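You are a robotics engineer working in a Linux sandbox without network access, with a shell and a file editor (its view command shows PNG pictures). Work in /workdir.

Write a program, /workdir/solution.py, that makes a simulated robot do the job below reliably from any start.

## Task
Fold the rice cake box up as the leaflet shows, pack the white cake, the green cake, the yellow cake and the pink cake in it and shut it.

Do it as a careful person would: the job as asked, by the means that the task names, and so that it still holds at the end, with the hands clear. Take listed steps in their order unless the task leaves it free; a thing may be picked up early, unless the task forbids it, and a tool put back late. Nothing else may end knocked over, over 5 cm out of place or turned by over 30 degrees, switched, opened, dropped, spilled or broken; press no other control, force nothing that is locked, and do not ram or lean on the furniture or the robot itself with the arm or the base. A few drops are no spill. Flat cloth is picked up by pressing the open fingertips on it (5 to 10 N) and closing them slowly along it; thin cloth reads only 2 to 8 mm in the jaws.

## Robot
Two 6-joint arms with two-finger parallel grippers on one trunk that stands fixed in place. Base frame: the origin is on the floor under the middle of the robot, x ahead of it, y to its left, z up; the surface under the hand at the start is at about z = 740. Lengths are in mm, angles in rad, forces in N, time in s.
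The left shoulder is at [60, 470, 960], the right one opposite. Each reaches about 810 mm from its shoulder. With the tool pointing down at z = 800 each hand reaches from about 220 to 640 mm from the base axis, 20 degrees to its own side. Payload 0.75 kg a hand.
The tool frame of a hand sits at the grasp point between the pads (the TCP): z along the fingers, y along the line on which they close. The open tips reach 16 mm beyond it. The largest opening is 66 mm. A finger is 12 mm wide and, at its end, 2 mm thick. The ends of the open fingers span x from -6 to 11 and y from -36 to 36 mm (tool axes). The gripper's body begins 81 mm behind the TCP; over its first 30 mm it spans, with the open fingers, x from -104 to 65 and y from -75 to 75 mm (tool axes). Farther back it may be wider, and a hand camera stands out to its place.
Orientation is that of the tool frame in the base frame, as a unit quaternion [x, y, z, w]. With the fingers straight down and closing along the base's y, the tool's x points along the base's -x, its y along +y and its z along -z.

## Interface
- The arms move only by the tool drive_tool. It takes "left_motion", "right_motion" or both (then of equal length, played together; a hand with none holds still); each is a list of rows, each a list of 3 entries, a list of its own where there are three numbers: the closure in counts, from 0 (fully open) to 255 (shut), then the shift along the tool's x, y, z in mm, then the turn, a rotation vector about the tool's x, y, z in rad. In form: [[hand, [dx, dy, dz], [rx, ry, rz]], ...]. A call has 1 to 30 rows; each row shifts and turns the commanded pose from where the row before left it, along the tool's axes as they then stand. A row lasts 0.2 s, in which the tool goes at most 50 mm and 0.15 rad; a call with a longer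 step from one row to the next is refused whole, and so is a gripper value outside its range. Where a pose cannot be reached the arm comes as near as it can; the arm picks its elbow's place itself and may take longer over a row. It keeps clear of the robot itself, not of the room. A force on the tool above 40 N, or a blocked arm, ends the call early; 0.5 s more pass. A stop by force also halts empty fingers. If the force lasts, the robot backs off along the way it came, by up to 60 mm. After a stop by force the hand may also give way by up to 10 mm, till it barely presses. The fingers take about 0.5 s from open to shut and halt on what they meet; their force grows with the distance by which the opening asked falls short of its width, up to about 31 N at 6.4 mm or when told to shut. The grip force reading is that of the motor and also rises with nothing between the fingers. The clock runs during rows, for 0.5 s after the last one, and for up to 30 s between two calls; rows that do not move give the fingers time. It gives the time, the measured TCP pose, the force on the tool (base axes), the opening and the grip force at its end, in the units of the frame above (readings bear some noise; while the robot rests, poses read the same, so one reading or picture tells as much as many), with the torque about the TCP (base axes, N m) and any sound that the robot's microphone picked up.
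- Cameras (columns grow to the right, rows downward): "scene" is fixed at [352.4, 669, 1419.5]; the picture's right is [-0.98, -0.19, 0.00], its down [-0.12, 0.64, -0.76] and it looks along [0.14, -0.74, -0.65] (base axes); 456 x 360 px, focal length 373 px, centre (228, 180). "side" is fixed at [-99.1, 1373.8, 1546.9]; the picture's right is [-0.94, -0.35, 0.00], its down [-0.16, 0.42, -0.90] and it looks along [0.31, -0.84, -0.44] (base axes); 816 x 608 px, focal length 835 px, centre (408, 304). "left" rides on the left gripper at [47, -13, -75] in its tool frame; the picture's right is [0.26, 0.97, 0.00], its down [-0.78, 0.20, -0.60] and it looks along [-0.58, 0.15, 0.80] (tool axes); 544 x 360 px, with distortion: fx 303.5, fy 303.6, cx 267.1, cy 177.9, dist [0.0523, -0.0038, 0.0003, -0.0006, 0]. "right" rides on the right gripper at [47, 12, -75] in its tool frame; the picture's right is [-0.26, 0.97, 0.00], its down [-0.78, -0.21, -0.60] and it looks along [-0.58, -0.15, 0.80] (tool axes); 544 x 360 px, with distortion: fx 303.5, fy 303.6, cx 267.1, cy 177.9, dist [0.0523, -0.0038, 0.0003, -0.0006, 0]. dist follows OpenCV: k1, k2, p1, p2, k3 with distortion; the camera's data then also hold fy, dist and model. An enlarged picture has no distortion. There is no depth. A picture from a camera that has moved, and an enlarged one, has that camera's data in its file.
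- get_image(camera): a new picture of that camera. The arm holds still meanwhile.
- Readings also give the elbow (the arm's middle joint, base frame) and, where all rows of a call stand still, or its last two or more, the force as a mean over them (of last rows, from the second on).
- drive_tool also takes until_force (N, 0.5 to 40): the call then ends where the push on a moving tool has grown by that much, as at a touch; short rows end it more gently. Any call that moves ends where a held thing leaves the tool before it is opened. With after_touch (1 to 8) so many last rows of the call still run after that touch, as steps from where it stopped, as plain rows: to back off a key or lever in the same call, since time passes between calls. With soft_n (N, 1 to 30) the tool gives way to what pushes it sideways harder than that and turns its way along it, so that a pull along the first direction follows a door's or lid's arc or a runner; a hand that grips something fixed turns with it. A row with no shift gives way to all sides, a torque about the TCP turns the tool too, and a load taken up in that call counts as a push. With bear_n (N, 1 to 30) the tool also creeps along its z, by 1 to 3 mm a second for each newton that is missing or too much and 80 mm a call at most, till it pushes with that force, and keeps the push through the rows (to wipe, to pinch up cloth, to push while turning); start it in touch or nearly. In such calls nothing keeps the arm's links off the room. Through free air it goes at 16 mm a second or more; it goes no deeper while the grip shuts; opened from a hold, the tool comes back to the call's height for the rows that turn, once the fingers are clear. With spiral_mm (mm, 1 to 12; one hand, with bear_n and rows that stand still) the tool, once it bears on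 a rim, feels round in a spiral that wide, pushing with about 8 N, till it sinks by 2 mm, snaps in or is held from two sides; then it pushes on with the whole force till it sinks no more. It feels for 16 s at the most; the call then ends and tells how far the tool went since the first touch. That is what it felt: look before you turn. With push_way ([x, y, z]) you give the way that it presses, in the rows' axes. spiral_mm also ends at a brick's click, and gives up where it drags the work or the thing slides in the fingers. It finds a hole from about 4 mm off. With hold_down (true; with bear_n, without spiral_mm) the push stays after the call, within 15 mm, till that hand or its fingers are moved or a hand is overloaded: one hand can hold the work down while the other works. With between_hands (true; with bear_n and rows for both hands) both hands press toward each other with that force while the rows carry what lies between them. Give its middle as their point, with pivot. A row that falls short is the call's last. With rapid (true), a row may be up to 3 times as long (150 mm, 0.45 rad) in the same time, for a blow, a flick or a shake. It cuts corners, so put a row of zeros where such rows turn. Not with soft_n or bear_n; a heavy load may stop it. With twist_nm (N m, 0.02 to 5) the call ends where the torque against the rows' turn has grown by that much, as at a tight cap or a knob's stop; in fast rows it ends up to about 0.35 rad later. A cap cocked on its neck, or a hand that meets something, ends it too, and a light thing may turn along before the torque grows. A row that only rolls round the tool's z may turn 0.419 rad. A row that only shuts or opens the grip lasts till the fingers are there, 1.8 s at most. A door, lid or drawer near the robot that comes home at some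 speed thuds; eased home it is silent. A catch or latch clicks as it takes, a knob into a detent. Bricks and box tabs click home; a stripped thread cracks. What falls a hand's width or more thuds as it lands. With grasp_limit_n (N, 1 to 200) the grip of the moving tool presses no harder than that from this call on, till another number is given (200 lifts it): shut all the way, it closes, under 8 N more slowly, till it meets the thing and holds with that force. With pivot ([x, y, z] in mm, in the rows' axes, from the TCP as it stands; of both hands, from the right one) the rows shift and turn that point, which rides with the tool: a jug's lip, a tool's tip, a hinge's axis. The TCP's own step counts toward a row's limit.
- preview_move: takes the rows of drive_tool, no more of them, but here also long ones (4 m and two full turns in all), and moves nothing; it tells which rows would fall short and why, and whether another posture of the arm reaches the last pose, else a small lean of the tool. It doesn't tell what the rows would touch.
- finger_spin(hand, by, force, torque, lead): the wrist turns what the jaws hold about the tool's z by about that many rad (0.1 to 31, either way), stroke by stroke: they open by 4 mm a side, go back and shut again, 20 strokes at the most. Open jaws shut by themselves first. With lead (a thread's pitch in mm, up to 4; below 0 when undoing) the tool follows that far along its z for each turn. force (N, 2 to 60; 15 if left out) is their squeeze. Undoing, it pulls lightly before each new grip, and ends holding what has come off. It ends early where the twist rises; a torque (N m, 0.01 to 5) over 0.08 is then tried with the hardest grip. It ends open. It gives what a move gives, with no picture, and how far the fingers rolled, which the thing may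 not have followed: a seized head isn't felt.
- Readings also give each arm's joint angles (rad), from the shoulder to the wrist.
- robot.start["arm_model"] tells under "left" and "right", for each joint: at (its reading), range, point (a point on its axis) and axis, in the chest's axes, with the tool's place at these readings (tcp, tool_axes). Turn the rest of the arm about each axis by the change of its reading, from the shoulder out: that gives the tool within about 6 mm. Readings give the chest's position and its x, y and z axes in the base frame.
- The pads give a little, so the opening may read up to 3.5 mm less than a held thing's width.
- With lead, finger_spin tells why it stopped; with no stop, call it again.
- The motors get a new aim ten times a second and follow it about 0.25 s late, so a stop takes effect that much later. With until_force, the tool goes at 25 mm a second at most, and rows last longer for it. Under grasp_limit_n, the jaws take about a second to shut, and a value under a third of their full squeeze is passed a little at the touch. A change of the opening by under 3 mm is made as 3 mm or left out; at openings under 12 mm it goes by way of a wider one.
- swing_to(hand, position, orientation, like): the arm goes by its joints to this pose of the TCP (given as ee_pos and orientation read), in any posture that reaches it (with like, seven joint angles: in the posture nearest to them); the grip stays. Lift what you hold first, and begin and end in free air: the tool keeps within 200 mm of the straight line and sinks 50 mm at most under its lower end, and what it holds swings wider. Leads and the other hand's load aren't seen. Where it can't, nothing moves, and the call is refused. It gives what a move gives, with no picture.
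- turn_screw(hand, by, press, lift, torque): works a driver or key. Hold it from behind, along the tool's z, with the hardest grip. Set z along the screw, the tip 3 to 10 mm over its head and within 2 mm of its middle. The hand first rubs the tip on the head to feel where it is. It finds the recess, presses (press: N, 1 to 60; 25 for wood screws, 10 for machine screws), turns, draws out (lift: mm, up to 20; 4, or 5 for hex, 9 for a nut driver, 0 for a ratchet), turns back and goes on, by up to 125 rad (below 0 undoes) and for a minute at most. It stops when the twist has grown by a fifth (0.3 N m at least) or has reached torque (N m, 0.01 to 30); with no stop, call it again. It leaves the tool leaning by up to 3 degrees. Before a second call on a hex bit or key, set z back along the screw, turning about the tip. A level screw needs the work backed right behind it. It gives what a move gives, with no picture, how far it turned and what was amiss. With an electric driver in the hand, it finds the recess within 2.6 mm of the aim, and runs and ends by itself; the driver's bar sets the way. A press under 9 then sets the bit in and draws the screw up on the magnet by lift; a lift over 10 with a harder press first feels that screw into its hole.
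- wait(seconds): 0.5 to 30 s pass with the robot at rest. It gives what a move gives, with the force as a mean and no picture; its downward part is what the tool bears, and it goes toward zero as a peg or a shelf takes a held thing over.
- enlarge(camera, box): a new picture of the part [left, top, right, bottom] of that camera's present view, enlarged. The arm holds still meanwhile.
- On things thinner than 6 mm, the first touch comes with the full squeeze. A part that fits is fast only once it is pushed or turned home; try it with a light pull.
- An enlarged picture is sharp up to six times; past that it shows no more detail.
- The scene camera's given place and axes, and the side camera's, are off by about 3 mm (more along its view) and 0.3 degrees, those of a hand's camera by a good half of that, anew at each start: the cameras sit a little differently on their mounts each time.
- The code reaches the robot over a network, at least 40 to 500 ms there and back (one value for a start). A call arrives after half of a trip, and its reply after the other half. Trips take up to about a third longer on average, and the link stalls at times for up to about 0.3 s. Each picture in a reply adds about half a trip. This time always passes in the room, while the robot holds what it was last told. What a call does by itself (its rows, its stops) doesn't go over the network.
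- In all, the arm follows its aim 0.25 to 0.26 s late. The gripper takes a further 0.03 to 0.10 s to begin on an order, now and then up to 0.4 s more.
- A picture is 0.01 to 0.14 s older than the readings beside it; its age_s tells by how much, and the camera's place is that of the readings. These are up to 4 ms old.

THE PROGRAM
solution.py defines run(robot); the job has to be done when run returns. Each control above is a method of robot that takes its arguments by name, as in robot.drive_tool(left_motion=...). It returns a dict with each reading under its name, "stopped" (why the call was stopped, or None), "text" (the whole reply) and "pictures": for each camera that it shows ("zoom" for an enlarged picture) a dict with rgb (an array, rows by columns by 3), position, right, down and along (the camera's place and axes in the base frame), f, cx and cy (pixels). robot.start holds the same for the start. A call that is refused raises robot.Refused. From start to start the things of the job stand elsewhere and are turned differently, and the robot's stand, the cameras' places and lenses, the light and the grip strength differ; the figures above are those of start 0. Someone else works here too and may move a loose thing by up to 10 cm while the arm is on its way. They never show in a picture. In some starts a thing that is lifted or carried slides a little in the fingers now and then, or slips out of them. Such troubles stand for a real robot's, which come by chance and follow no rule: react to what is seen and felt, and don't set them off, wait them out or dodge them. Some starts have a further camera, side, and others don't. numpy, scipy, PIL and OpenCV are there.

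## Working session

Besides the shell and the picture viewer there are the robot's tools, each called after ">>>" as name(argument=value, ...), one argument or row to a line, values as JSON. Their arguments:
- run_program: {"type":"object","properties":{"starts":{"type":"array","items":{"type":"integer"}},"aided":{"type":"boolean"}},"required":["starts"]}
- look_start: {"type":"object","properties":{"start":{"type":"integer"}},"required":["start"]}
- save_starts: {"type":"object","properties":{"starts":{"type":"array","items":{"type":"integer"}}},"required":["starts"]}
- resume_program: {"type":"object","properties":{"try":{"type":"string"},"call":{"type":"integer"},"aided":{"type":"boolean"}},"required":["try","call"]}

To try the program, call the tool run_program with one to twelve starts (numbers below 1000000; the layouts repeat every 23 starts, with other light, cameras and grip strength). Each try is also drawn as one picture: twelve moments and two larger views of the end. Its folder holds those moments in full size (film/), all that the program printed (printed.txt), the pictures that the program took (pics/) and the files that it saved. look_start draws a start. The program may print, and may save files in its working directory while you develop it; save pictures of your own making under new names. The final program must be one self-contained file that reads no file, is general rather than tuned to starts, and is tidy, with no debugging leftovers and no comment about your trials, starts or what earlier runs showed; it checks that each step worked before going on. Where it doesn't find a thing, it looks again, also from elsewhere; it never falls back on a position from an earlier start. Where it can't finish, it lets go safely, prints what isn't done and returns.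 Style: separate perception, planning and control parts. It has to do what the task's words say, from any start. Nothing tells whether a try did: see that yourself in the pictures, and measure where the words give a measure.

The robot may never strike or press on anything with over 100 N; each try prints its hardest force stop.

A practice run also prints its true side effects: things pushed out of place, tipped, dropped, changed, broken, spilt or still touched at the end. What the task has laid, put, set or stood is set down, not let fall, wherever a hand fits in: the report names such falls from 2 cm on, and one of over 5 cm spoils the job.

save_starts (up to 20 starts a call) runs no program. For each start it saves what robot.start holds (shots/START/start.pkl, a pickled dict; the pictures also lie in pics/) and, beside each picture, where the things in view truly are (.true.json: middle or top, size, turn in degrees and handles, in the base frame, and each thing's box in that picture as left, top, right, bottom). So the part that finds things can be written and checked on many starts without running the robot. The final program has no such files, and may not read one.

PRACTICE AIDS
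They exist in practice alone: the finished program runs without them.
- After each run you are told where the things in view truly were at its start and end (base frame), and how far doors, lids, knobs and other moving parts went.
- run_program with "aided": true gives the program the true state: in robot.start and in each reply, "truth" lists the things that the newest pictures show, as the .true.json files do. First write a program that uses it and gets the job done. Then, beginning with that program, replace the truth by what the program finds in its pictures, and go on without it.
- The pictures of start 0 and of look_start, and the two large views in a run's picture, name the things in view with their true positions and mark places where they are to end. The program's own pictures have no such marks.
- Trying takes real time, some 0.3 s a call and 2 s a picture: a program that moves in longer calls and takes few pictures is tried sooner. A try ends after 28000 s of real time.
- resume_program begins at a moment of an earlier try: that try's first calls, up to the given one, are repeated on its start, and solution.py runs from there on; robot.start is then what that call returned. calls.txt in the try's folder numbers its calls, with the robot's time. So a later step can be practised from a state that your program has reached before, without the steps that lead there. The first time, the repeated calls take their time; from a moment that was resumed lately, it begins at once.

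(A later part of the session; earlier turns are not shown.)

View /tmp/m.png

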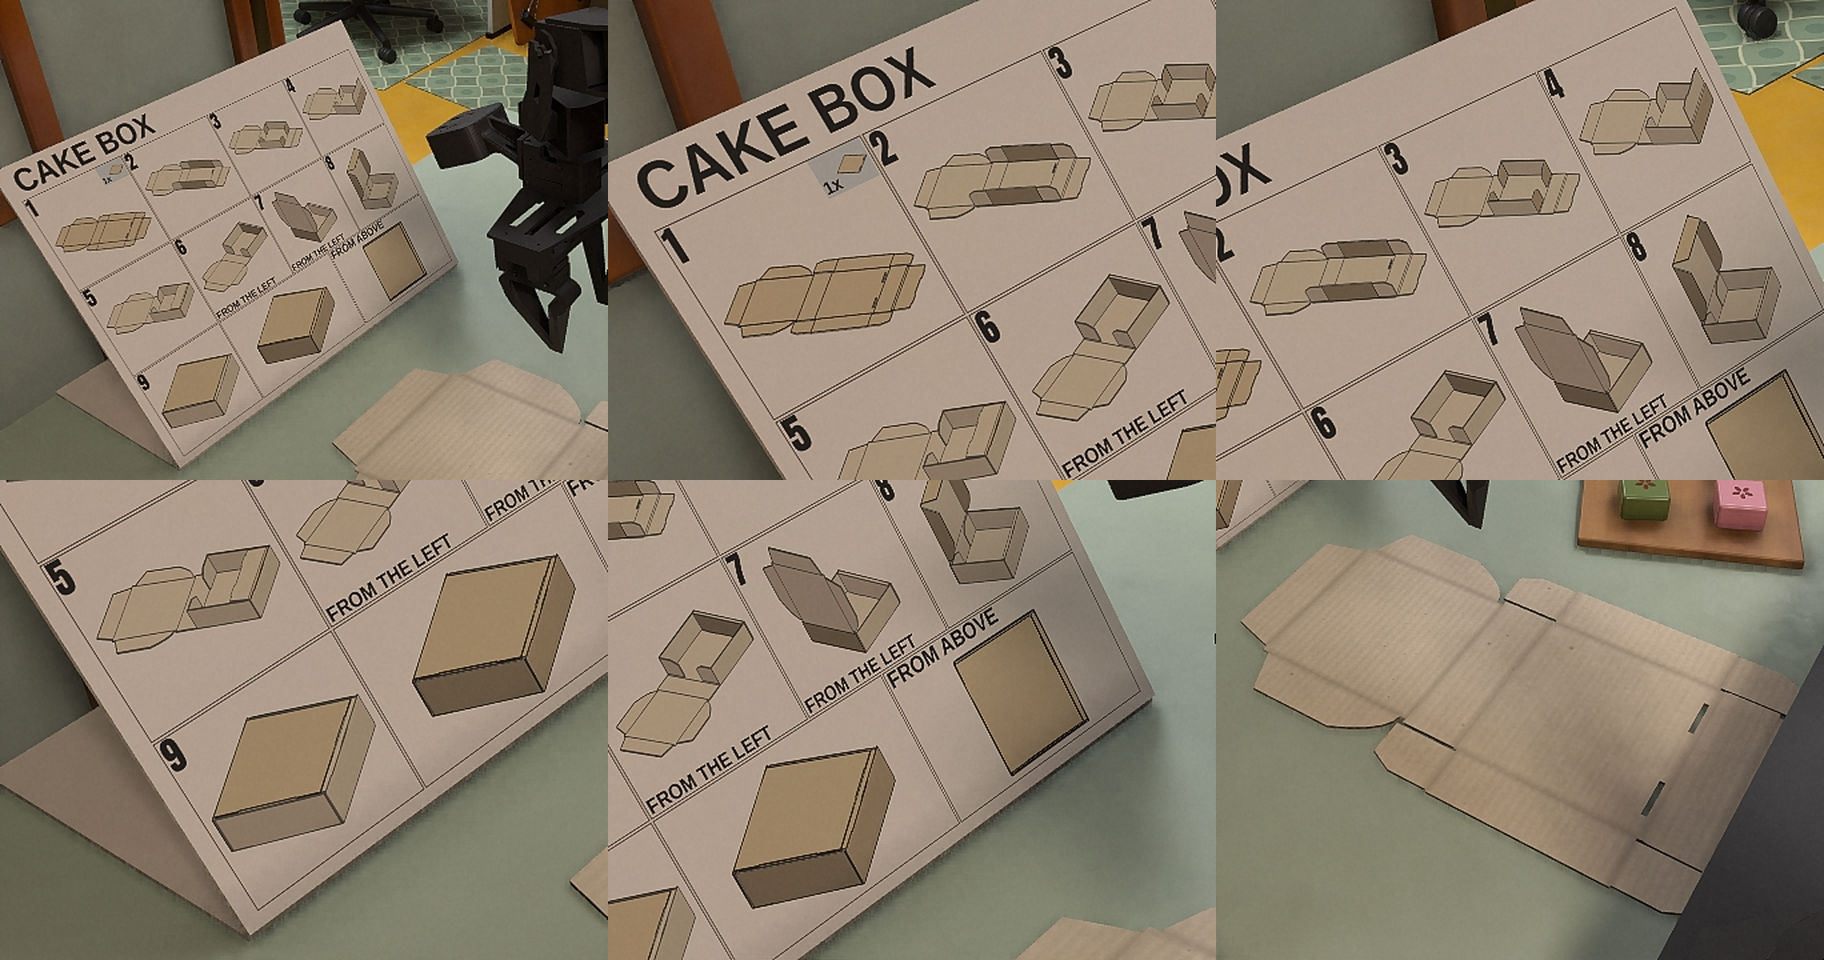

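```bash
cd /workdir; cat > /tmp/geo.py <<'E'
import json,glob,pickle,numpy as np,collections
acc=collections.defaultdict(lambda: collections.defaultdict(list))
ex={}
for s in range(40):
    T={}
    for f in glob.glob(f'shots/{s}/pics/*.true.json'):
        for t in json.load(open(f))['things']: T[t['name']]=t
    b=T['rice cake box']
    # box frame: u toward lid, v to the left
    if 'rice cake box lid' not in T: continue
    a=np.radians(b['yaw']+90)
    u=np.array([np.cos(a),np.sin(a),0]);v=np.array([-np.sin(a),np.cos(a),0]);R=np.array([u,v,[0,0,1]])
    c=np.array(b['centre']);c[2]=740
    for n,t in T.items():
        if not n.startswith('rice cake box'): continue
        ex[n]=t
        for k in ('centre','pivot','top'):
            if k in t: acc[n][k].append(R@(np.array(t[k])-c))
        if 'axis' in t: acc[n]['axis'].append(R@np.array(t['axis']))
        if 'handles' in t: acc[n]['handle'].append(R@(np.array(t['handles'][0])-c))
for n in sorted(acc):
    print(n,{k:np.round(np.mean(v,0),1).tolist() for k,v in acc[n].items()},len(list(acc[n].values())[0]),ex[n].get('shut_open'),ex[n].get('size'))
E
python3 /tmp/geo.py
cat > solution.py <<'E'
import numpy as np
def run(robot):
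    cs=[(37,108),(78,72),(112,55),(148,35),(62,145),(104,118),(137,96),(168,78),(83,190),(130,158),(175,122)]
    cs=[(48,122),(85,96),(122,77),(157,57),(67,150),(108,130),(140,110),(173,95),(92,178),(135,155),(184,130)]
    for x,y in cs:
        robot.enlarge(camera="scene", box=[x-33,y-24+4,x+33,y+28+4])
E

```

```text
rice cake box {'centre': [0.0, 0.0, 1.0]} 20 None [173.0, 163.0, 3.0]
rice cake box back wall {'centre': [106.2, -0.0, 1.0], 'pivot': [81.5, -0.2, 1.0], 'axis': [0.0, -1.0, 0.0]} 20 [90.0, 0.0] None
rice cake box front wall {'centre': [-106.4, 0.1, 1.0], 'pivot': [-81.8, 0.1, 1.0], 'axis': [-0.0, 1.0, 0.0]} 19 [90.0, 0.0] None
rice cake box inner wall {'centre': [-162.2, 0.9, 1.0], 'pivot': [-137.9, 0.4, 1.0], 'axis': [0.0, 1.0, 0.0], 'handle': [-178.0, 1.0, 1.0]} 1 [90.0, 0.0] None
rice cake box inside {'top': [1.6, -0.2, 3.0]} 20 None [146.0, 126.0]
rice cake box left back ear {'centre': [105.6, 111.0, 1.0], 'pivot': [78.1, 111.8, 1.0], 'axis': [-0.0, -1.0, 0.0], 'handle': [126.5, 101.2, 1.0]} 17 [90.0, 0.0] None
rice cake box left front ear {'centre': [-106.6, 111.8, 1.0], 'pivot': [-77.7, 112.4, 1.0], 'axis': [0.0, 1.0, 0.0], 'handle': [-129.4, 101.7, 1.0]} 1 [90.0, 0.0] None
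rice cake box left lid wing {'centre': [210.4, 100.8, 1.0], 'pivot': [207.5, 81.9, 1.0], 'axis': [1.0, -0.0, 0.0], 'handle': [221.6, 115.1, 1.0]} 8 [90.0, 0.0] None
rice cake box left side {'centre': [-0.1, 111.2, 1.0], 'pivot': [0.0, 86.4, 1.0], 'axis': [1.0, 0.0, 0.0]} 18 [90.0, 0.0] None
rice cake box lid {'centre': [207.1, -0.2, 1.0], 'pivot': [130.7, -0.1, 1.0], 'axis': [0.0, -1.0, 0.0]} 20 [90.0, 0.0] None
rice cake box lid flap {'centre': [304.1, -0.4, 1.0], 'pivot': [283.5, -0.4, 1.0], 'axis': [0.0, -1.0, 0.0], 'handle': [316.5, -0.4, 1.0]} 1 [90.0, 0.0] None
rice cake box right back ear {'centre': [105.4, -111.1, 1.0], 'pivot': [78.1, -111.7, 1.0], 'axis': [0.0, -1.0, 0.0], 'handle': [126.6, -106.8, 1.0]} 20 [90.0, 0.0] None
rice cake box right front ear {'centre': [-107.7, -111.0, 1.0], 'pivot': [-78.6, -111.8, 1.0], 'axis': [-0.0, 1.0, 0.0], 'handle': [-130.6, -106.7, 1.0]} 12 [90.0, 0.0] None
rice cake box right lid wing {'centre': [210.4, -100.9, 1.0], 'pivot': [207.2, -82.1, 1.0], 'axis': [-1.0, -0.0, 0.0], 'handle': [221.7, -115.1, 1.0]} 18 [90.0, 0.0] None
rice cake box right side {'centre': [-0.1, -111.2, 1.0], 'pivot': [-0.1, -86.5, 1.0], 'axis': [-1.0, -0.0, 0.0]} 20 [90.0, 0.0] None
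rice cake box wall top {'centre': [-134.5, -0.0, 1.0], 'pivot': [-130.8, 0.1, 1.0], 'axis': [0.0, 1.0, 0.0]} 11 [90.0, 0.0] None
```

>>> run_program(
  starts=[2],
)

```text
start 2: the program ran to its end; ended at 1 s after 11 calls; force stops 0; side effects: none; picture: runs/004_start2/film.png
truly, at the start (base frame, mm): rice cake box middle [321.0, 238.0, 741.0], turned -89.0 degrees; white cake middle [445.0, -125.0, 767.0], turned 112.0 degrees; rice cake box inside top [323.0, 238.0, 743.0], turned -89.0 degrees; green cake middle [406.0, -37.0, 767.0], turned 120.0 degrees; yellow cake middle [357.0, -164.0, 767.0], turned 108.0 degrees; pink cake middle [318.0, -76.0, 767.0], turned 116.0 degrees; rice cake box back wall middle [427.0, 241.0, 741.0], turned to -0.0 degrees (shut 90.0, open 0.0); rice cake box left back ear middle [424.0, 352.0, 741.0], turned to 0.0 degrees (shut 90.0, open 0.0); rice cake box left side middle [318.0, 350.0, 741.0], turned to 0.0 degrees (shut 90.0, open 0.0); rice cake box lid middle [528.0, 243.0, 741.0], turned to 0.0 degrees (shut 90.0, open 0.0); rice cake box right back ear middle [429.0, 130.0, 741.0], turned to 0.0 degrees (shut 90.0, open 0.0); rice cake box left lid wing middle [529.0, 344.0, 741.0], turned to 0.0 degrees (shut 90.0, open 0.0); rice cake box right side middle [324.0, 127.0, 741.0], turned to 0.0 degrees (shut 90.0, open 0.0); rice cake box right lid wing middle [534.0, 143.0, 741.0], turned to 0.0 degrees (shut 90.0, open 0.0); rice cake box front wall middle [215.0, 236.0, 741.0], turned to -0.0 degrees (shut 90.0, open 0.0); cake board middle [381.0, -101.0, 746.0], turned 114.0 degrees
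truly, at the end (base frame, mm): rice cake box middle [321.0, 238.0, 741.0], turned -89.0 degrees; white cake middle [445.0, -125.0, 767.0], turned 112.0 degrees; rice cake box inside top [323.0, 238.0, 743.0], turned -89.0 degrees; green cake middle [406.0, -37.0, 767.0], turned 120.0 degrees; yellow cake middle [357.0, -164.0, 767.0], turned 108.0 degrees; pink cake middle [318.0, -76.0, 767.0], turned 116.0 degrees; rice cake box back wall middle [427.0, 241.0, 741.0], turned to -0.0 degrees (shut 90.0, open 0.0); rice cake box left back ear middle [424.0, 352.0, 741.0], turned to 0.0 degrees (shut 90.0, open 0.0); rice cake box left side middle [318.0, 350.0, 741.0], turned to 0.0 degrees (shut 90.0, open 0.0); rice cake box lid middle [528.0, 243.0, 741.0], turned to 0.0 degrees (shut 90.0, open 0.0); rice cake box right back ear middle [429.0, 130.0, 741.0], turned to 0.0 degrees (shut 90.0, open 0.0); rice cake box left lid wing middle [529.0, 344.0, 741.0], turned to 0.0 degrees (shut 90.0, open 0.0); rice cake box right side middle [324.0, 127.0, 741.0], turned to 0.0 degrees (shut 90.0, open 0.0); rice cake box right lid wing middle [534.0, 143.0, 741.0], turned to 0.0 degrees (shut 90.0, open 0.0); rice cake box front wall middle [215.0, 236.0, 741.0], turned to -0.0 degrees (shut 90.0, open 0.0); cake board middle [381.0, -101.0, 746.0], turned 114.0 degrees
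truly, parts that move: rice cake box back wall turns from 90 (shut) to 0 (open) degrees: -0 at the start, -0 to -0 on the way, -0 at the end; rice cake box left back ear turns from 90 (shut) to 0 (open) degrees: 0 at the start, 0 to 0 on the way, 0 at the end; rice cake box left side turns from 90 (shut) to 0 (open) degrees: 0 at the start, 0 to 0 on the way, 0 at the end; rice cake box lid turns from 90 (shut) to 0 (open) degrees: 0 at the start, 0 to 0 on the way, 0 at the end; rice cake box right back ear turns from 90 (shut) to 0 (open) degrees: 0 at the start, 0 to 0 on the way, 0 at the end; rice cake box left lid wing turns from 90 (shut) to 0 (open) degrees: 0 at the start, 0 to 0 on the way, 0 at the end; rice cake box right side turns from 90 (shut) to 0 (open) degrees: 0 at the start, 0 to 0 on the way, 0 at the end; rice cake box right lid wing turns from 90 (shut) to 0 (open) degrees: 0 at the start, 0 to 0 on the way, 0 at the end
```

```bash
cd /workdir; python3 -c "
from PIL import Image
import glob
fs=sorted(glob.glob('runs/004_start2/pics/*zoom*.png'))
ims=[Image.open(f).convert('RGB') for f in fs]
W=Image.new('RGB',(456*4,360*3))
for i,m in enumerate(ims): W.paste(m,((i%4)*456,(i//4)*360))
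W.save('/tmp/m.png')
"
```

```text
(no output)
```

View /tmp/m.png

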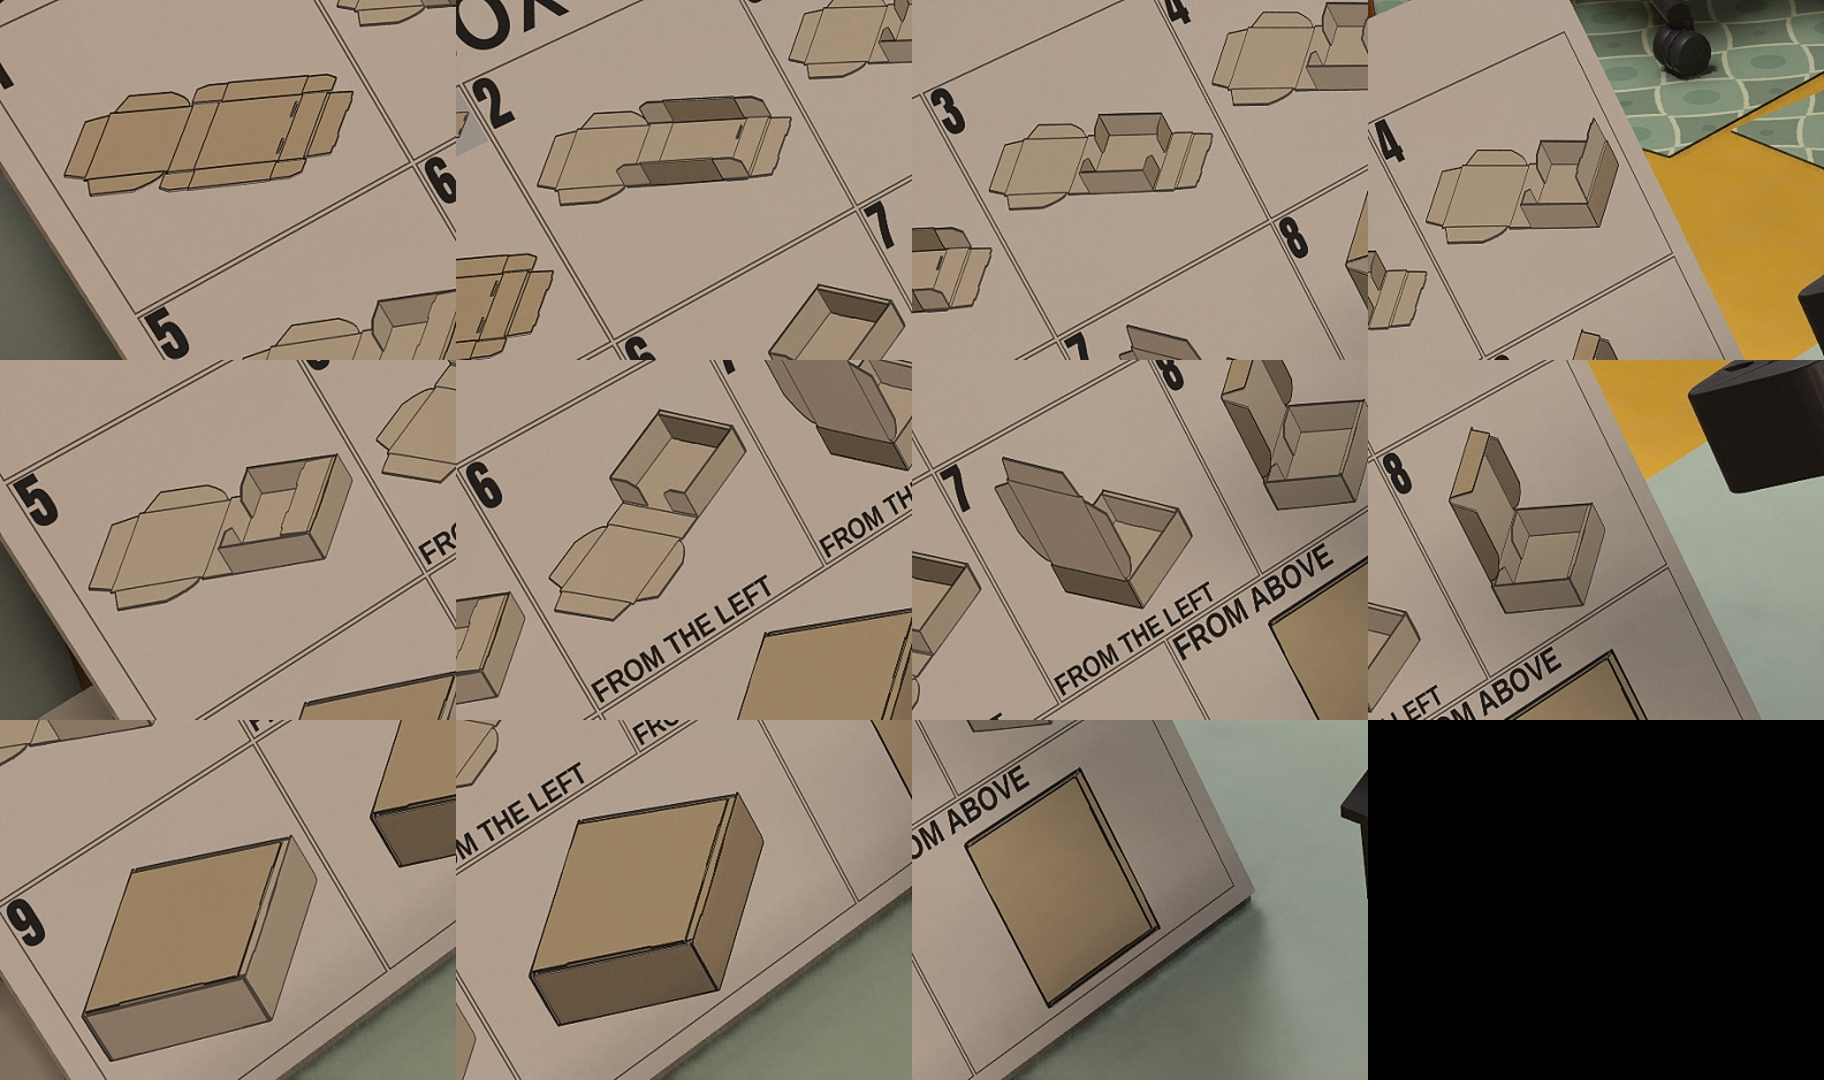

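```bash
cd /workdir; pip list 2>/dev/null | head -30; which gcc g++ cc
mkdir -p dev; cat > solution.py <<'E'
import numpy as np, time, os
from scipy.spatial.transform import Rotation as Rot
def show(r,h='left'):
    print(round(r['time_s'],2), r[h+'_ee_pos'], r[h+'_orientation'], r[h+'_wrist_force'], r[h+'_finger_gap'], r['stopped'], list(r.get('pictures',{})), round(time.time()-T0,1))
def run(robot):
    global T0
    T0=time.time()
    print(os.getcwd(), [m for m in dir(robot) if not m.startswith('_')])
    show(robot.start)
    z=[0,[0,0,0],[0,0,0]]
    r=robot.drive_tool(left_motion=[z]); show(r); print(r['text']); print(r.keys())
    for i in range(3):
        r=robot.drive_tool(left_motion=[z]); show(r)
    for d in ([0,0,40],[0,0,-40],[0,0,40],[0,0,-40],[40,0,0],[-40,0,0],[0,40,0],[0,-40,0],[0,0,2],[0,0,2],[0,0,2],[0,0,2],[0,0,-2],[0,0,-2],[0,0,-2],[0,0,-2]):
        r=robot.drive_tool(left_motion=[[0,d,[0,0,0]]]); print(d,end=' '); show(r)
    r=robot.wait(seconds=1); show(r)
    r=robot.preview_move(left_motion=[[0,[0,0,100],[0,0,0]],[0,[-600,0,0],[0,0,0]]]); print(r)
    r=robot.enlarge(camera='side',box=[350,90,510,260])
    r=robot.enlarge(camera='scene',box=[230,30,370,170])
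    r=robot.enlarge(camera='scene',box=[150,160,370,330])
E
```

```text
which: no gcc in (/usr/local/sbin:/usr/local/bin:/usr/sbin:/usr/bin:/sbin:/bin)
which: no g++ in (/usr/local/sbin:/usr/local/bin:/usr/sbin:/usr/bin:/sbin:/bin)
which: no cc in (/usr/local/sbin:/usr/local/bin:/usr/sbin:/usr/bin:/sbin:/bin)
```

>>> run_program(
  starts=[0],
)

```text
start 0: the program ran to its end; ended at 19 s after 25 calls; force stops 0; side effects: none; picture: runs/005_start0/film.png
truly, at the start (base frame, mm): rice cake box middle [314.0, 114.0, 741.0], turned -113.0 degrees; white cake middle [425.0, -285.0, 767.0], turned 56.0 degrees; rice cake box inside top [315.0, 113.0, 743.0], turned -113.0 degrees; green cake middle [476.0, -204.0, 767.0], turned 64.0 degrees; yellow cake middle [344.0, -234.0, 767.0], turned 52.0 degrees; pink cake middle [395.0, -153.0, 767.0], turned 60.0 degrees; rice cake box back wall middle [412.0, 72.0, 741.0], turned to -0.0 degrees (shut 90.0, open 0.0); rice cake box right side middle [270.0, 12.0, 741.0], turned to 0.0 degrees (shut 90.0, open 0.0); rice cake box right back ear middle [367.0, -30.0, 741.0], turned to 0.0 degrees (shut 90.0, open 0.0); cake board middle [410.0, -219.0, 746.0], turned 58.0 degrees; rice cake box left side middle [357.0, 216.0, 741.0], turned to 0.0 degrees (shut 90.0, open 0.0); rice cake box front wall middle [216.0, 156.0, 741.0], turned to -0.0 degrees (shut 90.0, open 0.0); rice cake box left back ear middle [455.0, 174.0, 741.0], turned to 0.0 degrees (shut 90.0, open 0.0); rice cake box lid middle [504.0, 32.0, 741.0], turned to 0.0 degrees (shut 90.0, open 0.0); rice cake box right front ear middle [171.0, 54.0, 741.0], turned to -0.0 degrees (shut 90.0, open 0.0); rice cake box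 right lid wing middle [468.0, -62.0, 741.0], turned to 0.0 degrees (shut 90.0, open 0.0)
truly, at the end (base frame, mm): rice cake box middle [314.0, 114.0, 741.0], turned -113.0 degrees; white cake middle [425.0, -285.0, 767.0], turned 56.0 degrees; rice cake box inside top [315.0, 113.0, 743.0], turned -113.0 degrees; green cake middle [476.0, -204.0, 767.0], turned 64.0 degrees; yellow cake middle [344.0, -234.0, 767.0], turned 52.0 degrees; pink cake middle [395.0, -153.0, 767.0], turned 60.0 degrees; rice cake box back wall middle [412.0, 72.0, 741.0], turned to -0.0 degrees (shut 90.0, open 0.0); rice cake box right side middle [270.0, 12.0, 741.0], turned to 0.0 degrees (shut 90.0, open 0.0); rice cake box right back ear middle [367.0, -30.0, 741.0], turned to 0.0 degrees (shut 90.0, open 0.0); cake board middle [410.0, -219.0, 746.0], turned 58.0 degrees; rice cake box left side middle [357.0, 216.0, 741.0], turned to 0.0 degrees (shut 90.0, open 0.0); rice cake box front wall middle [216.0, 156.0, 741.0], turned to -0.0 degrees (shut 90.0, open 0.0); rice cake box left back ear middle [455.0, 174.0, 741.0], turned to 0.0 degrees (shut 90.0, open 0.0); rice cake box lid middle [504.0, 32.0, 741.0], turned to 0.0 degrees (shut 90.0, open 0.0); rice cake box right front ear middle [171.0, 54.0, 741.0], turned to -0.0 degrees (shut 90.0, open 0.0); rice cake box right lid wing middle [468.0, -62.0, 741.0], turned to 0.0 degrees (shut 90.0, open 0.0)
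truly, parts that move: rice cake box back wall turns from 90 (shut) to 0 (open) degrees: -0 at the start, -0 to -0 on the way, -0 at the end; rice cake box right side turns from 90 (shut) to 0 (open) degrees: 0 at the start, 0 to 0 on the way, 0 at the end; rice cake box right back ear turns from 90 (shut) to 0 (open) degrees: 0 at the start, 0 to 0 on the way, 0 at the end; rice cake box left side turns from 90 (shut) to 0 (open) degrees: 0 at the start, 0 to 0 on the way, 0 at the end; rice cake box front wall turns from 90 (shut) to 0 (open) degrees: -0 at the start, -0 to -0 on the way, -0 at the end; rice cake box left back ear turns from 90 (shut) to 0 (open) degrees: 0 at the start, 0 to 0 on the way, 0 at the end; rice cake box lid turns from 90 (shut) to 0 (open) degrees: 0 at the start, 0 to 0 on the way, 0 at the end; rice cake box right front ear turns from 90 (shut) to 0 (open) degrees: -0 at the start, -0 to -0 on the way, -0 at the end
orce', 'right_mean force', 'right_ft_torque', 'right_finger_gap', 'right_grip_force', 'right_joint angles', 'right_elbow', "left joints allow a turn about the tool's z of", 'chest position', 'chest axes', 'pictures'])
1.7 [346.0, 69.9, 993.7] [0.002, 1.0, 0.008, -0.006] [1.8, -1.8, 0.9] 66.0 None [] 1.3
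2.5 [346.0, 70.0, 993.7] [0.002, 1.0, 0.008, -0.006] [1.2, -1.1, 2.0] 66.0 None [] 1.8
3.4 [346.0, 70.0, 993.7] [0.002, 1.0, 0.008, -0.006] [1.4, -1.6, 0.7] 66.0 None [] 2.3
[0, 0, 40] 4.2 [346.0, 70.2, 960.6] [0.001, 1.0, 0.003, -0.003] [0.9, -0.8, 1.8] 66.0 None [] 3.0
[0, 0, -40] 5.1 [344.6, 72.0, 988.8] [0.002, 1.0, 0.013, -0.01] [-1.5, 2.4, -2.3] 66.0 None [] 3.5
[0, 0, 40] 5.9 [345.6, 70.5, 958.7] [0.001, 1.0, 0.004, -0.003] [1.8, -1.8, 2.8] 66.0 None [] 4.5
[0, 0, -40] 6.8 [345.2, 71.0, 988.8] [0.002, 1.0, 0.011, -0.008] [-2.8, 3.5, -1.7] 66.0 None [] 5.3
[40, 0, 0] 7.6 [305.7, 66.9, 988.9] [0.005, 1.0, 0.012, -0.008] [5.2, -8.3, 1.1] 66.0 None [] 6.1
[-40, 0, 0] 8.4 [343.0, 71.5, 996.2] [-0.002, 1.0, 0.007, -0.005] [-4.5, 7.4, -2.8] 66.0 None [] 6.9
[0, 40, 0] 9.3 [346.4, 107.8, 992.0] [-0.001, 1.0, 0.01, -0.01] [4.8, -6.1, 1.2] 66.0 None [] 7.4
[0, -40, 0] 10.1 [345.2, 73.2, 994.3] [0.004, 1.0, 0.007, -0.006] [-5.0, 7.1, -1.9] 66.0 None [] 8.0
[0, 0, 2] 11.0 [345.7, 72.3, 993.4] [0.003, 1.0, 0.007, -0.006] [-4.4, 7.1, -2.2] 66.0 None [] 8.7
[0, 0, 2] 11.8 [346.4, 71.2, 992.9] [0.004, 1.0, 0.004, -0.004] [-2.3, 2.6, 0.2] 66.0 None [] 9.3
[0, 0, 2] 12.7 [346.7, 70.4, 992.0] [0.004, 1.0, 0.003, -0.003] [1.1, -1.0, 2.7] 66.0 None [] 9.9
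[0, 0, 2] 13.5 [346.8, 70.5, 990.2] [0.004, 1.0, 0.003, -0.003] [2.0, -0.3, 1.9] 66.0 None [] 10.5
[0, 0, -2] 14.3 [346.4, 71.0, 990.1] [0.004, 1.0, 0.004, -0.004] [-2.3, 3.3, -1.2] 66.0 None [] 11.0
[0, 0, -2] 15.2 [345.6, 72.0, 990.3] [0.004, 1.0, 0.008, -0.006] [-5.5, 6.7, -3.2] 66.0 None [] 11.6
[0, 0, -2] 16.0 [345.8, 71.6, 993.2] [0.004, 1.0, 0.007, -0.006] [-5.2, 8.1, -2.6] 66.0 None [] 12.5
[0, 0, -2] 16.9 [346.0, 71.6, 995.4] [0.004, 1.0, 0.007, -0.006] [-5.8, 7.8, -2.3] 66.0 None [] 13.0
18.5 [346.1, 71.5, 995.5] [0.004, 1.0, 0.007, -0.006] [-5.2, 5.6, -2.6] 66.0 None [] 13.9
{'stopped': None, 'text': 'left hand would fall short: row 2 (row 2: the arm is stretched; short by 457.0 mm and 0.0 rad; no clear posture reaches the last pose from here)', 'left hand would fall short': 'row 2 (row 2: the arm is stretched; short by 457.0 mm and 0.0 rad; no clear posture reaches the last pose from here)', 'pictures': {}}
```

```bash
cd /workdir; d=$(ls -d runs/* | tail -1); cat $d/printed.txt; ls $d/pics | grep png | tr '\n' ' '
```

```text
/workdir/runs/005_start0 ['Refused', 'start']
0.0 [346.1, 70.1, 993.8] [0.002, 1.0, 0.009, -0.006] [-1.0, 0.0, -1.0] 66.0 None ['scene', 'right', 'left', 'side'] 0.0
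0.8 [346.0, 69.9, 993.8] [0.002, 1.0, 0.008, -0.006] [0.8, -0.6, 0.9] 66.0 None [] 0.8
time_s: 0.8
left_ee_pos: [346.0, 69.9, 993.8]
left_orientation: [0.002, 1.0, 0.008, -0.006]
left_wrist_force: [0.8, -0.6, 0.9]
left_mean force: [0.72, -1.84, 0.67]
left_ft_torque: [0.09, 0.01, 0.05]
left_finger_gap: 66.0
left_grip_force: 0.1
left_joint angles: [0.949, 0.499, 0.0, 1.075, 0.0, 1.587, 0.946]
left_elbow: [174.1, 311.0, 1195.0]
right_ee_pos: [399.2, -319.5, 1019.0]
right_orientation: [-0.002, 1.0, -0.003, -0.009]
right_wrist_force: [-1.1, -0.5, 0.1]
right_mean force: [-1.89, -0.02, -1.08]
right_ft_torque: [0.0, -0.08, -0.03]
right_finger_gap: 66.0
right_grip_force: 0.0
right_joint angles: [0.417, 0.059, 0.0, 1.637, 0.002, 1.466, 0.412]
right_elbow: [131.1, -439.1, 1256.0]
left joints allow a turn about the tool's z of: [4.014, -2.094]
chest position: [0.2, -0.1, 959.9]
chest axes: [[1.0, 0.0, 0.0], [0.0, 1.0, 0.0], [0.0, 0.0, 1.0]]
dict_keys(['stopped', 'text', 'time_s', 'left_ee_pos', 'left_orientation', 'left_wrist_force', 'left_mean force', 'left_ft_torque', 'left_finger_gap', 'left_grip_force', 'left_joint angles', 'left_elbow', 'right_ee_pos', 'right_orientation', 'right_wrist_force', 'right_mean force', 'right_ft_torque', 'right_finger_gap', 'right_grip_force', 'right_joint angles', 'right_elbow', "left joints allow a turn about the tool's z of", 'chest position', 'chest axes', 'pictures'])
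1.7 [346.0, 69.9, 993.7] [0.002, 1.0, 0.008, -0.006] [1.8, -1.8, 0.9] 66.0 None [] 1.3
2.5 [346.0, 70.0, 993.7] [0.002, 1.0, 0.008, -0.006] [1.2, -1.1, 2.0] 66.0 None [] 1.8
3.4 [346.0, 70.0, 993.7] [0.002, 1.0, 0.008, -0.006] [1.4, -1.6, 0.7] 66.0 None [] 2.3
[0, 0, 40] 4.2 [346.0, 70.2, 960.6] [0.001, 1.0, 0.003, -0.003] [0.9, -0.8, 1.8] 66.0 None [] 3.0
[0, 0, -40] 5.1 [344.6, 72.0, 988.8] [0.002, 1.0, 0.013, -0.01] [-1.5, 2.4, -2.3] 66.0 None [] 3.5
[0, 0, 40] 5.9 [345.6, 70.5, 958.7] [0.001, 1.0, 0.004, -0.003] [1.8, -1.8, 2.8] 66.0 None [] 4.5
[0, 0, -40] 6.8 [345.2, 71.0, 988.8] [0.002, 1.0, 0.011, -0.008] [-2.8, 3.5, -1.7] 66.0 None [] 5.3
[40, 0, 0] 7.6 [305.7, 66.9, 988.9] [0.005, 1.0, 0.012, -0.008] [5.2, -8.3, 1.1] 66.0 None [] 6.1
[-40, 0, 0] 8.4 [343.0, 71.5, 996.2] [-0.002, 1.0, 0.007, -0.005] [-4.5, 7.4, -2.8] 66.0 None [] 6.9
[0, 40, 0] 9.3 [346.4, 107.8, 992.0] [-0.001, 1.0, 0.01, -0.01] [4.8, -6.1, 1.2] 66.0 None [] 7.4
[0, -40, 0] 10.1 [345.2, 73.2, 994.3] [0.004, 1.0, 0.007, -0.006] [-5.0, 7.1, -1.9] 66.0 None [] 8.0
[0, 0, 2] 11.0 [345.7, 72.3, 993.4] [0.003, 1.0, 0.007, -0.006] [-4.4, 7.1, -2.2] 66.0 None [] 8.7
[0, 0, 2] 11.8 [346.4, 71.2, 992.9] [0.004, 1.0, 0.004, -0.004] [-2.3, 2.6, 0.2] 66.0 None [] 9.3
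[0, 0, 2] 12.7 [346.7, 70.4, 992.0] [0.004, 1.0, 0.003, -0.003] [1.1, -1.0, 2.7] 66.0 None [] 9.9
[0, 0, 2] 13.5 [346.8, 70.5, 990.2] [0.004, 1.0, 0.003, -0.003] [2.0, -0.3, 1.9] 66.0 None [] 10.5
[0, 0, -2] 14.3 [346.4, 71.0, 990.1] [0.004, 1.0, 0.004, -0.004] [-2.3, 3.3, -1.2] 66.0 None [] 11.0
[0, 0, -2] 15.2 [345.6, 72.0, 990.3] [0.004, 1.0, 0.008, -0.006] [-5.5, 6.7, -3.2] 66.0 None [] 11.6
[0, 0, -2] 16.0 [345.8, 71.6, 993.2] [0.004, 1.0, 0.007, -0.006] [-5.2, 8.1, -2.6] 66.0 None [] 12.5
[0, 0, -2] 16.9 [346.0, 71.6, 995.4] [0.004, 1.0, 0.007, -0.006] [-5.8, 7.8, -2.3] 66.0 None [] 13.0
18.5 [346.1, 71.5, 995.5] [0.004, 1.0, 0.007, -0.006] [-5.2, 5.6, -2.6] 66.0 None [] 13.9
{'stopped': None, 'text': 'left hand would fall short: row 2 (row 2: the arm is stretched; short by 457.0 mm and 0.0 rad; no clear posture reaches the last pose from here)', 'left hand would fall short': 'row 2 (row 2: the arm is stretched; short by 457.0 mm and 0.0 rad; no clear posture reaches the last pose from here)', 'pictures': {}}
000_left.png 000_right.png 000_scene.png 000_side.png 026_zoom.png 027_zoom.png 028_zoom.png 
```

```bash
cd /workdir; cat > dev/mont.py <<'E'
import sys
from PIL import Image, ImageDraw
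import os
def mont(fs,cols=3,w=None,out='/tmp/m.png'):
    ims=[Image.open(f).convert('RGB') for f in fs]
    w=w or ims[0].size[0]
    ims=[m.resize((w,int(m.size[1]*w/m.size[0])),Image.LANCZOS) for m in ims]
    h=max(m.size[1] for m in ims)
    rows=(len(ims)+cols-1)//cols
    W=Image.new('RGB',(w*min(cols,len(ims)),h*rows))
    for i,m in enumerate(ims):
        d=ImageDraw.Draw(m); t=os.path.basename(fs[i])[:-4]; d.rectangle([0,0,7*len(t),12],fill='black'); d.text((1,0),t,fill='yellow')
        W.paste(m,((i%cols)*w,(i//cols)*h))
    W.save(out)
if __name__=='__main__':
    mont(sys.argv[3:],int(sys.argv[1]),int(sys.argv[2]))
E
python3 dev/mont.py 3 600 runs/005_start0/pics/02*zoom.png
```

```text
(no output)
```

View /tmp/m.png

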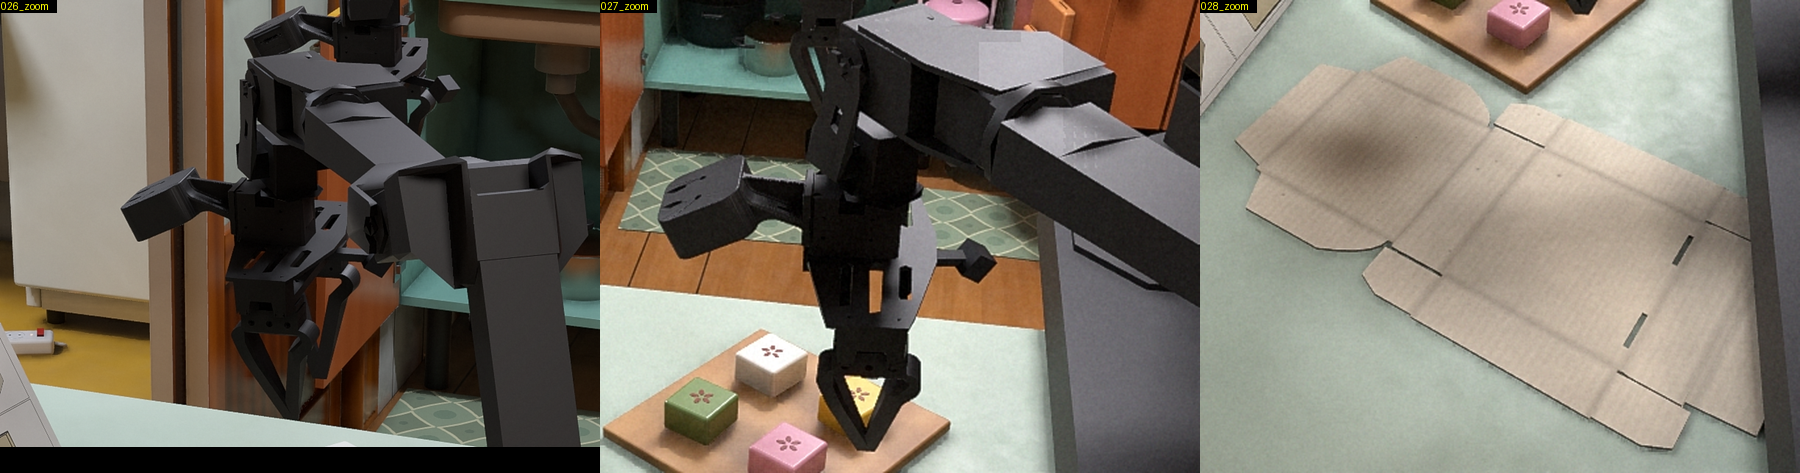

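```bash
cd /workdir; cat > dev/base.py <<'E'
import numpy as np, time, pickle
from scipy.spatial.transform import Rotation as Rot
A=lambda *x: np.array(x,float)
def unit(v): v=np.asarray(v,float); return v/np.linalg.norm(v)
def frame(z,y):
    z=unit(z); y=np.asarray(y,float); y=unit(y-z*(y@z)); return np.column_stack([np.cross(y,z),y,z])
def rot(axis,deg): return Rot.from_rotvec(unit(axis)*np.radians(deg)).as_matrix()
DOWN=frame([0,0,-1],[0,1,0])
LOG=open('log.txt','a')
def log(*a):
    print(*[np.round(x,1).tolist() if isinstance(x,np.ndarray) else (round(x,2) if isinstance(x,float) else x) for x in a],file=LOG,flush=True)
class Bot:
    def __init__(s,robot):
        s.robot=robot; s.r=robot.start; s.n=0; s.rec=[]
        s.cmd={h:s.pose(h) for h in('left','right')}
        s.grip={h:int(round(255*(1-s.r[h+'_finger_gap']/66))) for h in('left','right')}
    def pose(s,h): return np.array(s.r[h+'_ee_pos'],float),Rot.from_quat(s.r[h+'_orientation']).as_matrix()
    def call(s,name,**k):
        r=getattr(s.robot,name)(**k); s.n+=1
        if 'left_ee_pos' in r: s.r=r
        s.rec.append(dict(n=s.n,name=name,k=k,r={a:b for a,b in r.items() if a not in('pictures','text')},cmd={h:(s.cmd[h][0].copy(),s.cmd[h][1].copy()) for h in s.cmd}))
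        return r
    def save(s): pickle.dump(s.rec,open('rec.pkl','wb'))
    def drive(s,step=30,turn=0.12,hold=0,**k):
        # left=[(p,R,grip),...]
        paths={h:k.pop(h) for h in('left','right') if h in k}
        m=max(len(p) for p in paths.values()); rows={h:[] for h in paths}; poses={h:[] for h in paths}
        cur={h:(s.cmd[h][0],s.cmd[h][1],s.grip[h]) for h in paths}
        for i in range(m):
            tg={}
            n=1
            for h,pth in paths.items():
                w=pth[min(i,len(pth)-1)]; p0,R0,g0=cur[h]
                p=p0 if w[0] is None else np.array(w[0],float); R=R0 if len(w)<2 or w[1] is None else w[1]; g=g0 if len(w)<3 or w[2] is None else w[2]
                rv=Rot.from_matrix(R0.T@R).as_rotvec(); tg[h]=(p,R,g,rv)
                n=max(n,int(np.ceil(np.linalg.norm(p-p0)/step-1e-6)),int(np.ceil(np.linalg.norm(rv)/turn-1e-6)))
            for h in paths:
                p0,R0,g0=cur[h]; p,R,g,rv=tg[h]
                for j in range(n):
                    Rj=R0@Rot.from_rotvec(rv*j/n).as_matrix()
                    gj=int(round(g0+(g-g0)*(j+1)/n))
                    rows[h].append([gj,(Rj.T@(p-p0)/n).tolist(),(rv/n).tolist()])
                    poses[h].append((p0+(p-p0)*(j+1)/n,R0@Rot.from_rotvec(rv*(j+1)/n).as_matrix(),gj))
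                cur[h]=(p,R,g)
        for h in paths:
            for j in range(hold): rows[h].append([cur[h][2],[0,0,0],[0,0,0]]); poses[h].append(poses[h][-1])
        N=len(rows[h])
        for a in range(0,N,30):
            for h in paths:
                p,R,g=poses[h][min(a+30,N)-1]; s.cmd[h]=(p,R); s.grip[h]=g
            r=s.call('drive_tool',**{h+'_motion':rows[h][a:a+30] for h in paths},**k)
            if r['stopped']:
                log('STOP',s.n,r['stopped'])
                for h in paths: s.cmd[h]=s.pose(h)
                break
        return r
    def show(s,h,tag=''):
        p,R=s.pose(h); e=np.degrees(Rot.from_matrix(R@s.cmd[h][1].T).as_rotvec())
        log(s.n,tag,h[0],'p',p,'err',p-s.cmd[h][0],e,'F',np.array(s.r.get(h+'_mean force',s.r[h+'_wrist_force'])),'gap',s.r[h+'_finger_gap'],s.r[h+'_grip_force'])
    def zoom(s,cam,centre,half):
        c=s.cams[cam]; d=np.asarray(centre,float)-c['position']; z=d@c['along']
        x=c['cx']+c['f']*(d@c['right'])/z; y=c['cy']+c['f']*(d@c['down'])/z; w=c['f']*half/z
        H,W=c['shape']; h=w*H/W
        x=np.clip(x,w,W-w); y=np.clip(y,h,H-h)
        return s.call('enlarge',camera=cam,box=[int(round(v)) for v in (x-w,y-h,x+w,y+h)])
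def cams_of(start):
    return {k:dict({a:b for a,b in v.items() if a!='rgb'},shape=v['rgb'].shape[:2]) for k,v in start['pictures'].items()}
E
cat > solution.py <<'E'
import sys; sys.path.insert(0,'/workdir/dev')
from base import *
def run(robot):
    b=Bot(robot); b.cams=cams_of(robot.start)
    c=A(405,295,743); a=np.radians(25); u=A(np.cos(a),np.sin(a),0); v=A(-np.sin(a),np.cos(a),0)
    b.drive(left=[(A(330,0,1000),DOWN)],right=[(A(330,-300,1000),DOWN)])
    for uu in (-110,10,130,250):
        for vv in (-70,70):
            b.zoom('scene',c+u*uu+v*vv,100)
    cam=b.cams['scene']['position']
    P=A(400,250,900); d=unit(P-cam); s=unit(np.cross(d,[0,0,1])); z=unit(np.cross(d,s))
    z=z if z[2]<0 else -z
    log(z,s)
    R=frame(z,s); 
    if R[:,1]@b.cmd['left'][1][:,1]<0 and 0: R=frame(z,-s)
    for R in (frame(z,-d),frame(z,-s)):
        b.drive(left=[(P,R,0)]); b.show('left')
        b.zoom('scene',P-z*50,100)
        b.drive(left=[(P,R,255)],hold=3); b.show('left')
        b.zoom('scene',P-z*50,100)
    b.zoom('scene',P-z*110,190)
    b.call('get_image',camera='left')
    b.save()
E
```

```text
(no output)
```

>>> run_program(
  starts=[10],
)

```text
start 10: the program ran to its end; ended at 17 s after 19 calls; force stops 0; side effects: none; picture: runs/006_start10/film.png
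truly, at the start (base frame, mm): rice cake box middle [405.0, 295.0, 741.0], turned -65.0 degrees; white cake middle [529.0, -86.0, 767.0], turned 143.0 degrees; rice cake box inside top [406.0, 296.0, 743.0], turned -65.0 degrees; green cake middle [451.0, -31.0, 767.0], turned 151.0 degrees; yellow cake middle [474.0, -164.0, 767.0], turned 139.0 degrees; pink cake middle [396.0, -109.0, 767.0], turned 147.0 degrees; rice cake box right front ear middle [354.0, 149.0, 741.0], turned to -0.0 degrees (shut 90.0, open 0.0); cake board middle [462.0, -97.0, 746.0], turned 145.0 degrees; rice cake box right side middle [452.0, 194.0, 741.0], turned to 0.0 degrees (shut 90.0, open 0.0); rice cake box front wall middle [308.0, 250.0, 741.0], turned to -0.0 degrees (shut 90.0, open 0.0); rice cake box wall top middle [283.0, 238.0, 741.0], turned to -0.0 degrees (shut 90.0, open 0.0); rice cake box inner wall middle [258.0, 227.0, 741.0], turned to 0.0 degrees (shut 90.0, open 0.0); rice cake box right back ear middle [548.0, 239.0, 741.0], turned to 0.0 degrees (shut 90.0, open 0.0); rice cake box back wall middle [501.0, 340.0, 741.0], turned to -0.0 degrees (shut 90.0, open 0.0); rice cake box left front ear middle [260.0, 350.0, 741.0], turned to -0.0 degrees (shut 90.0, open 0.0); rice cake box left side middle [358.0, 396.0, 741.0], turned to 0.0 degrees (shut 90.0, open 0.0)
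truly, at the end (base frame, mm): rice cake box middle [405.0, 295.0, 741.0], turned -65.0 degrees; white cake middle [529.0, -86.0, 767.0], turned 143.0 degrees; rice cake box inside top [406.0, 296.0, 743.0], turned -65.0 degrees; green cake middle [451.0, -31.0, 767.0], turned 151.0 degrees; yellow cake middle [474.0, -164.0, 767.0], turned 139.0 degrees; pink cake middle [396.0, -109.0, 767.0], turned 147.0 degrees; rice cake box right side middle [452.0, 194.0, 741.0], turned to 0.0 degrees (shut 90.0, open 0.0); rice cake box front wall middle [308.0, 250.0, 741.0], turned to -0.0 degrees (shut 90.0, open 0.0); rice cake box right front ear middle [354.0, 149.0, 741.0], turned to -0.0 degrees (shut 90.0, open 0.0); rice cake box wall top middle [283.0, 238.0, 741.0], turned to -0.0 degrees (shut 90.0, open 0.0); rice cake box back wall middle [501.0, 340.0, 741.0], turned to -0.0 degrees (shut 90.0, open 0.0); rice cake box inner wall middle [258.0, 227.0, 741.0], turned to 0.0 degrees (shut 90.0, open 0.0); rice cake box right back ear middle [548.0, 239.0, 741.0], turned to 0.0 degrees (shut 90.0, open 0.0); rice cake box left side middle [358.0, 396.0, 741.0], turned to 0.0 degrees (shut 90.0, open 0.0); rice cake box left front ear middle [260.0, 350.0, 741.0], turned to -0.0 degrees (shut 90.0, open 0.0); rice cake box left back ear middle [454.0, 440.0, 741.0], turned to 0.0 degrees (shut 90.0, open 0.0)
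truly, parts that move: rice cake box right front ear turns from 90 (shut) to 0 (open) degrees: -0 at the start, -0 to -0 on the way, -0 at the end; rice cake box right side turns from 90 (shut) to 0 (open) degrees: 0 at the start, 0 to 0 on the way, 0 at the end; rice cake box front wall turns from 90 (shut) to 0 (open) degrees: -0 at the start, -0 to -0 on the way, -0 at the end; rice cake box wall top turns from 90 (shut) to 0 (open) degrees: -0 at the start, -0 to -0 on the way, -0 at the end; rice cake box inner wall turns from 90 (shut) to 0 (open) degrees: 0 at the start, 0 to 0 on the way, 0 at the end; rice cake box right back ear turns from 90 (shut) to 0 (open) degrees: 0 at the start, 0 to 0 on the way, 0 at the end; rice cake box back wall turns from 90 (shut) to 0 (open) degrees: -0 at the start, -0 to -0 on the way, -0 at the end; rice cake box left front ear turns from 90 (shut) to 0 (open) degrees: -0 at the start, -0 to -0 on the way, -0 at the end
```

```bash
cd /workdir; d=$(ls -d runs/* | tail -1); cat $d/log.txt; ls $d/pics | grep png | tr '\n' ' '; python3 dev/mont.py 3 600 $(ls $d/pics/*.png | tail -6)
```

```text
[0.0, 0.8, -0.6] [-1.0, 0.1, 0.0]
10  l p [400.6, 246.7, 903.6] err [0.6, -3.3, 3.6] [-0.9, -0.4, 0.4] F [1.7, -2.1, 1.8] gap 66.0 0.0
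12  l p [401.2, 248.2, 902.5] err [1.2, -1.8, 2.5] [-0.6, -0.4, 0.0] F [-0.0, -0.1, 0.8] gap 0.0 24.5
14  l p [401.2, 248.3, 902.2] err [1.2, -1.7, 2.2] [-0.6, -0.5, 0.2] F [-2.4, 2.2, 0.8] gap 66.0 0.0
16  l p [401.2, 248.3, 902.1] err [1.2, -1.7, 2.1] [-0.6, -0.4, 0.2] F [-2.1, 2.2, 0.9] gap 0.0 24.2
000_left.png 000_right.png 000_scene.png 000_side.png 002_zoom.png 003_zoom.png 004_zoom.png 005_zoom.png 006_zoom.png 007_zoom.png 008_zoom.png 009_zoom.png 012_zoom.png 014_zoom.png 017_zoom.png 019_zoom.png 020_zoom.png 021_left.png 
```

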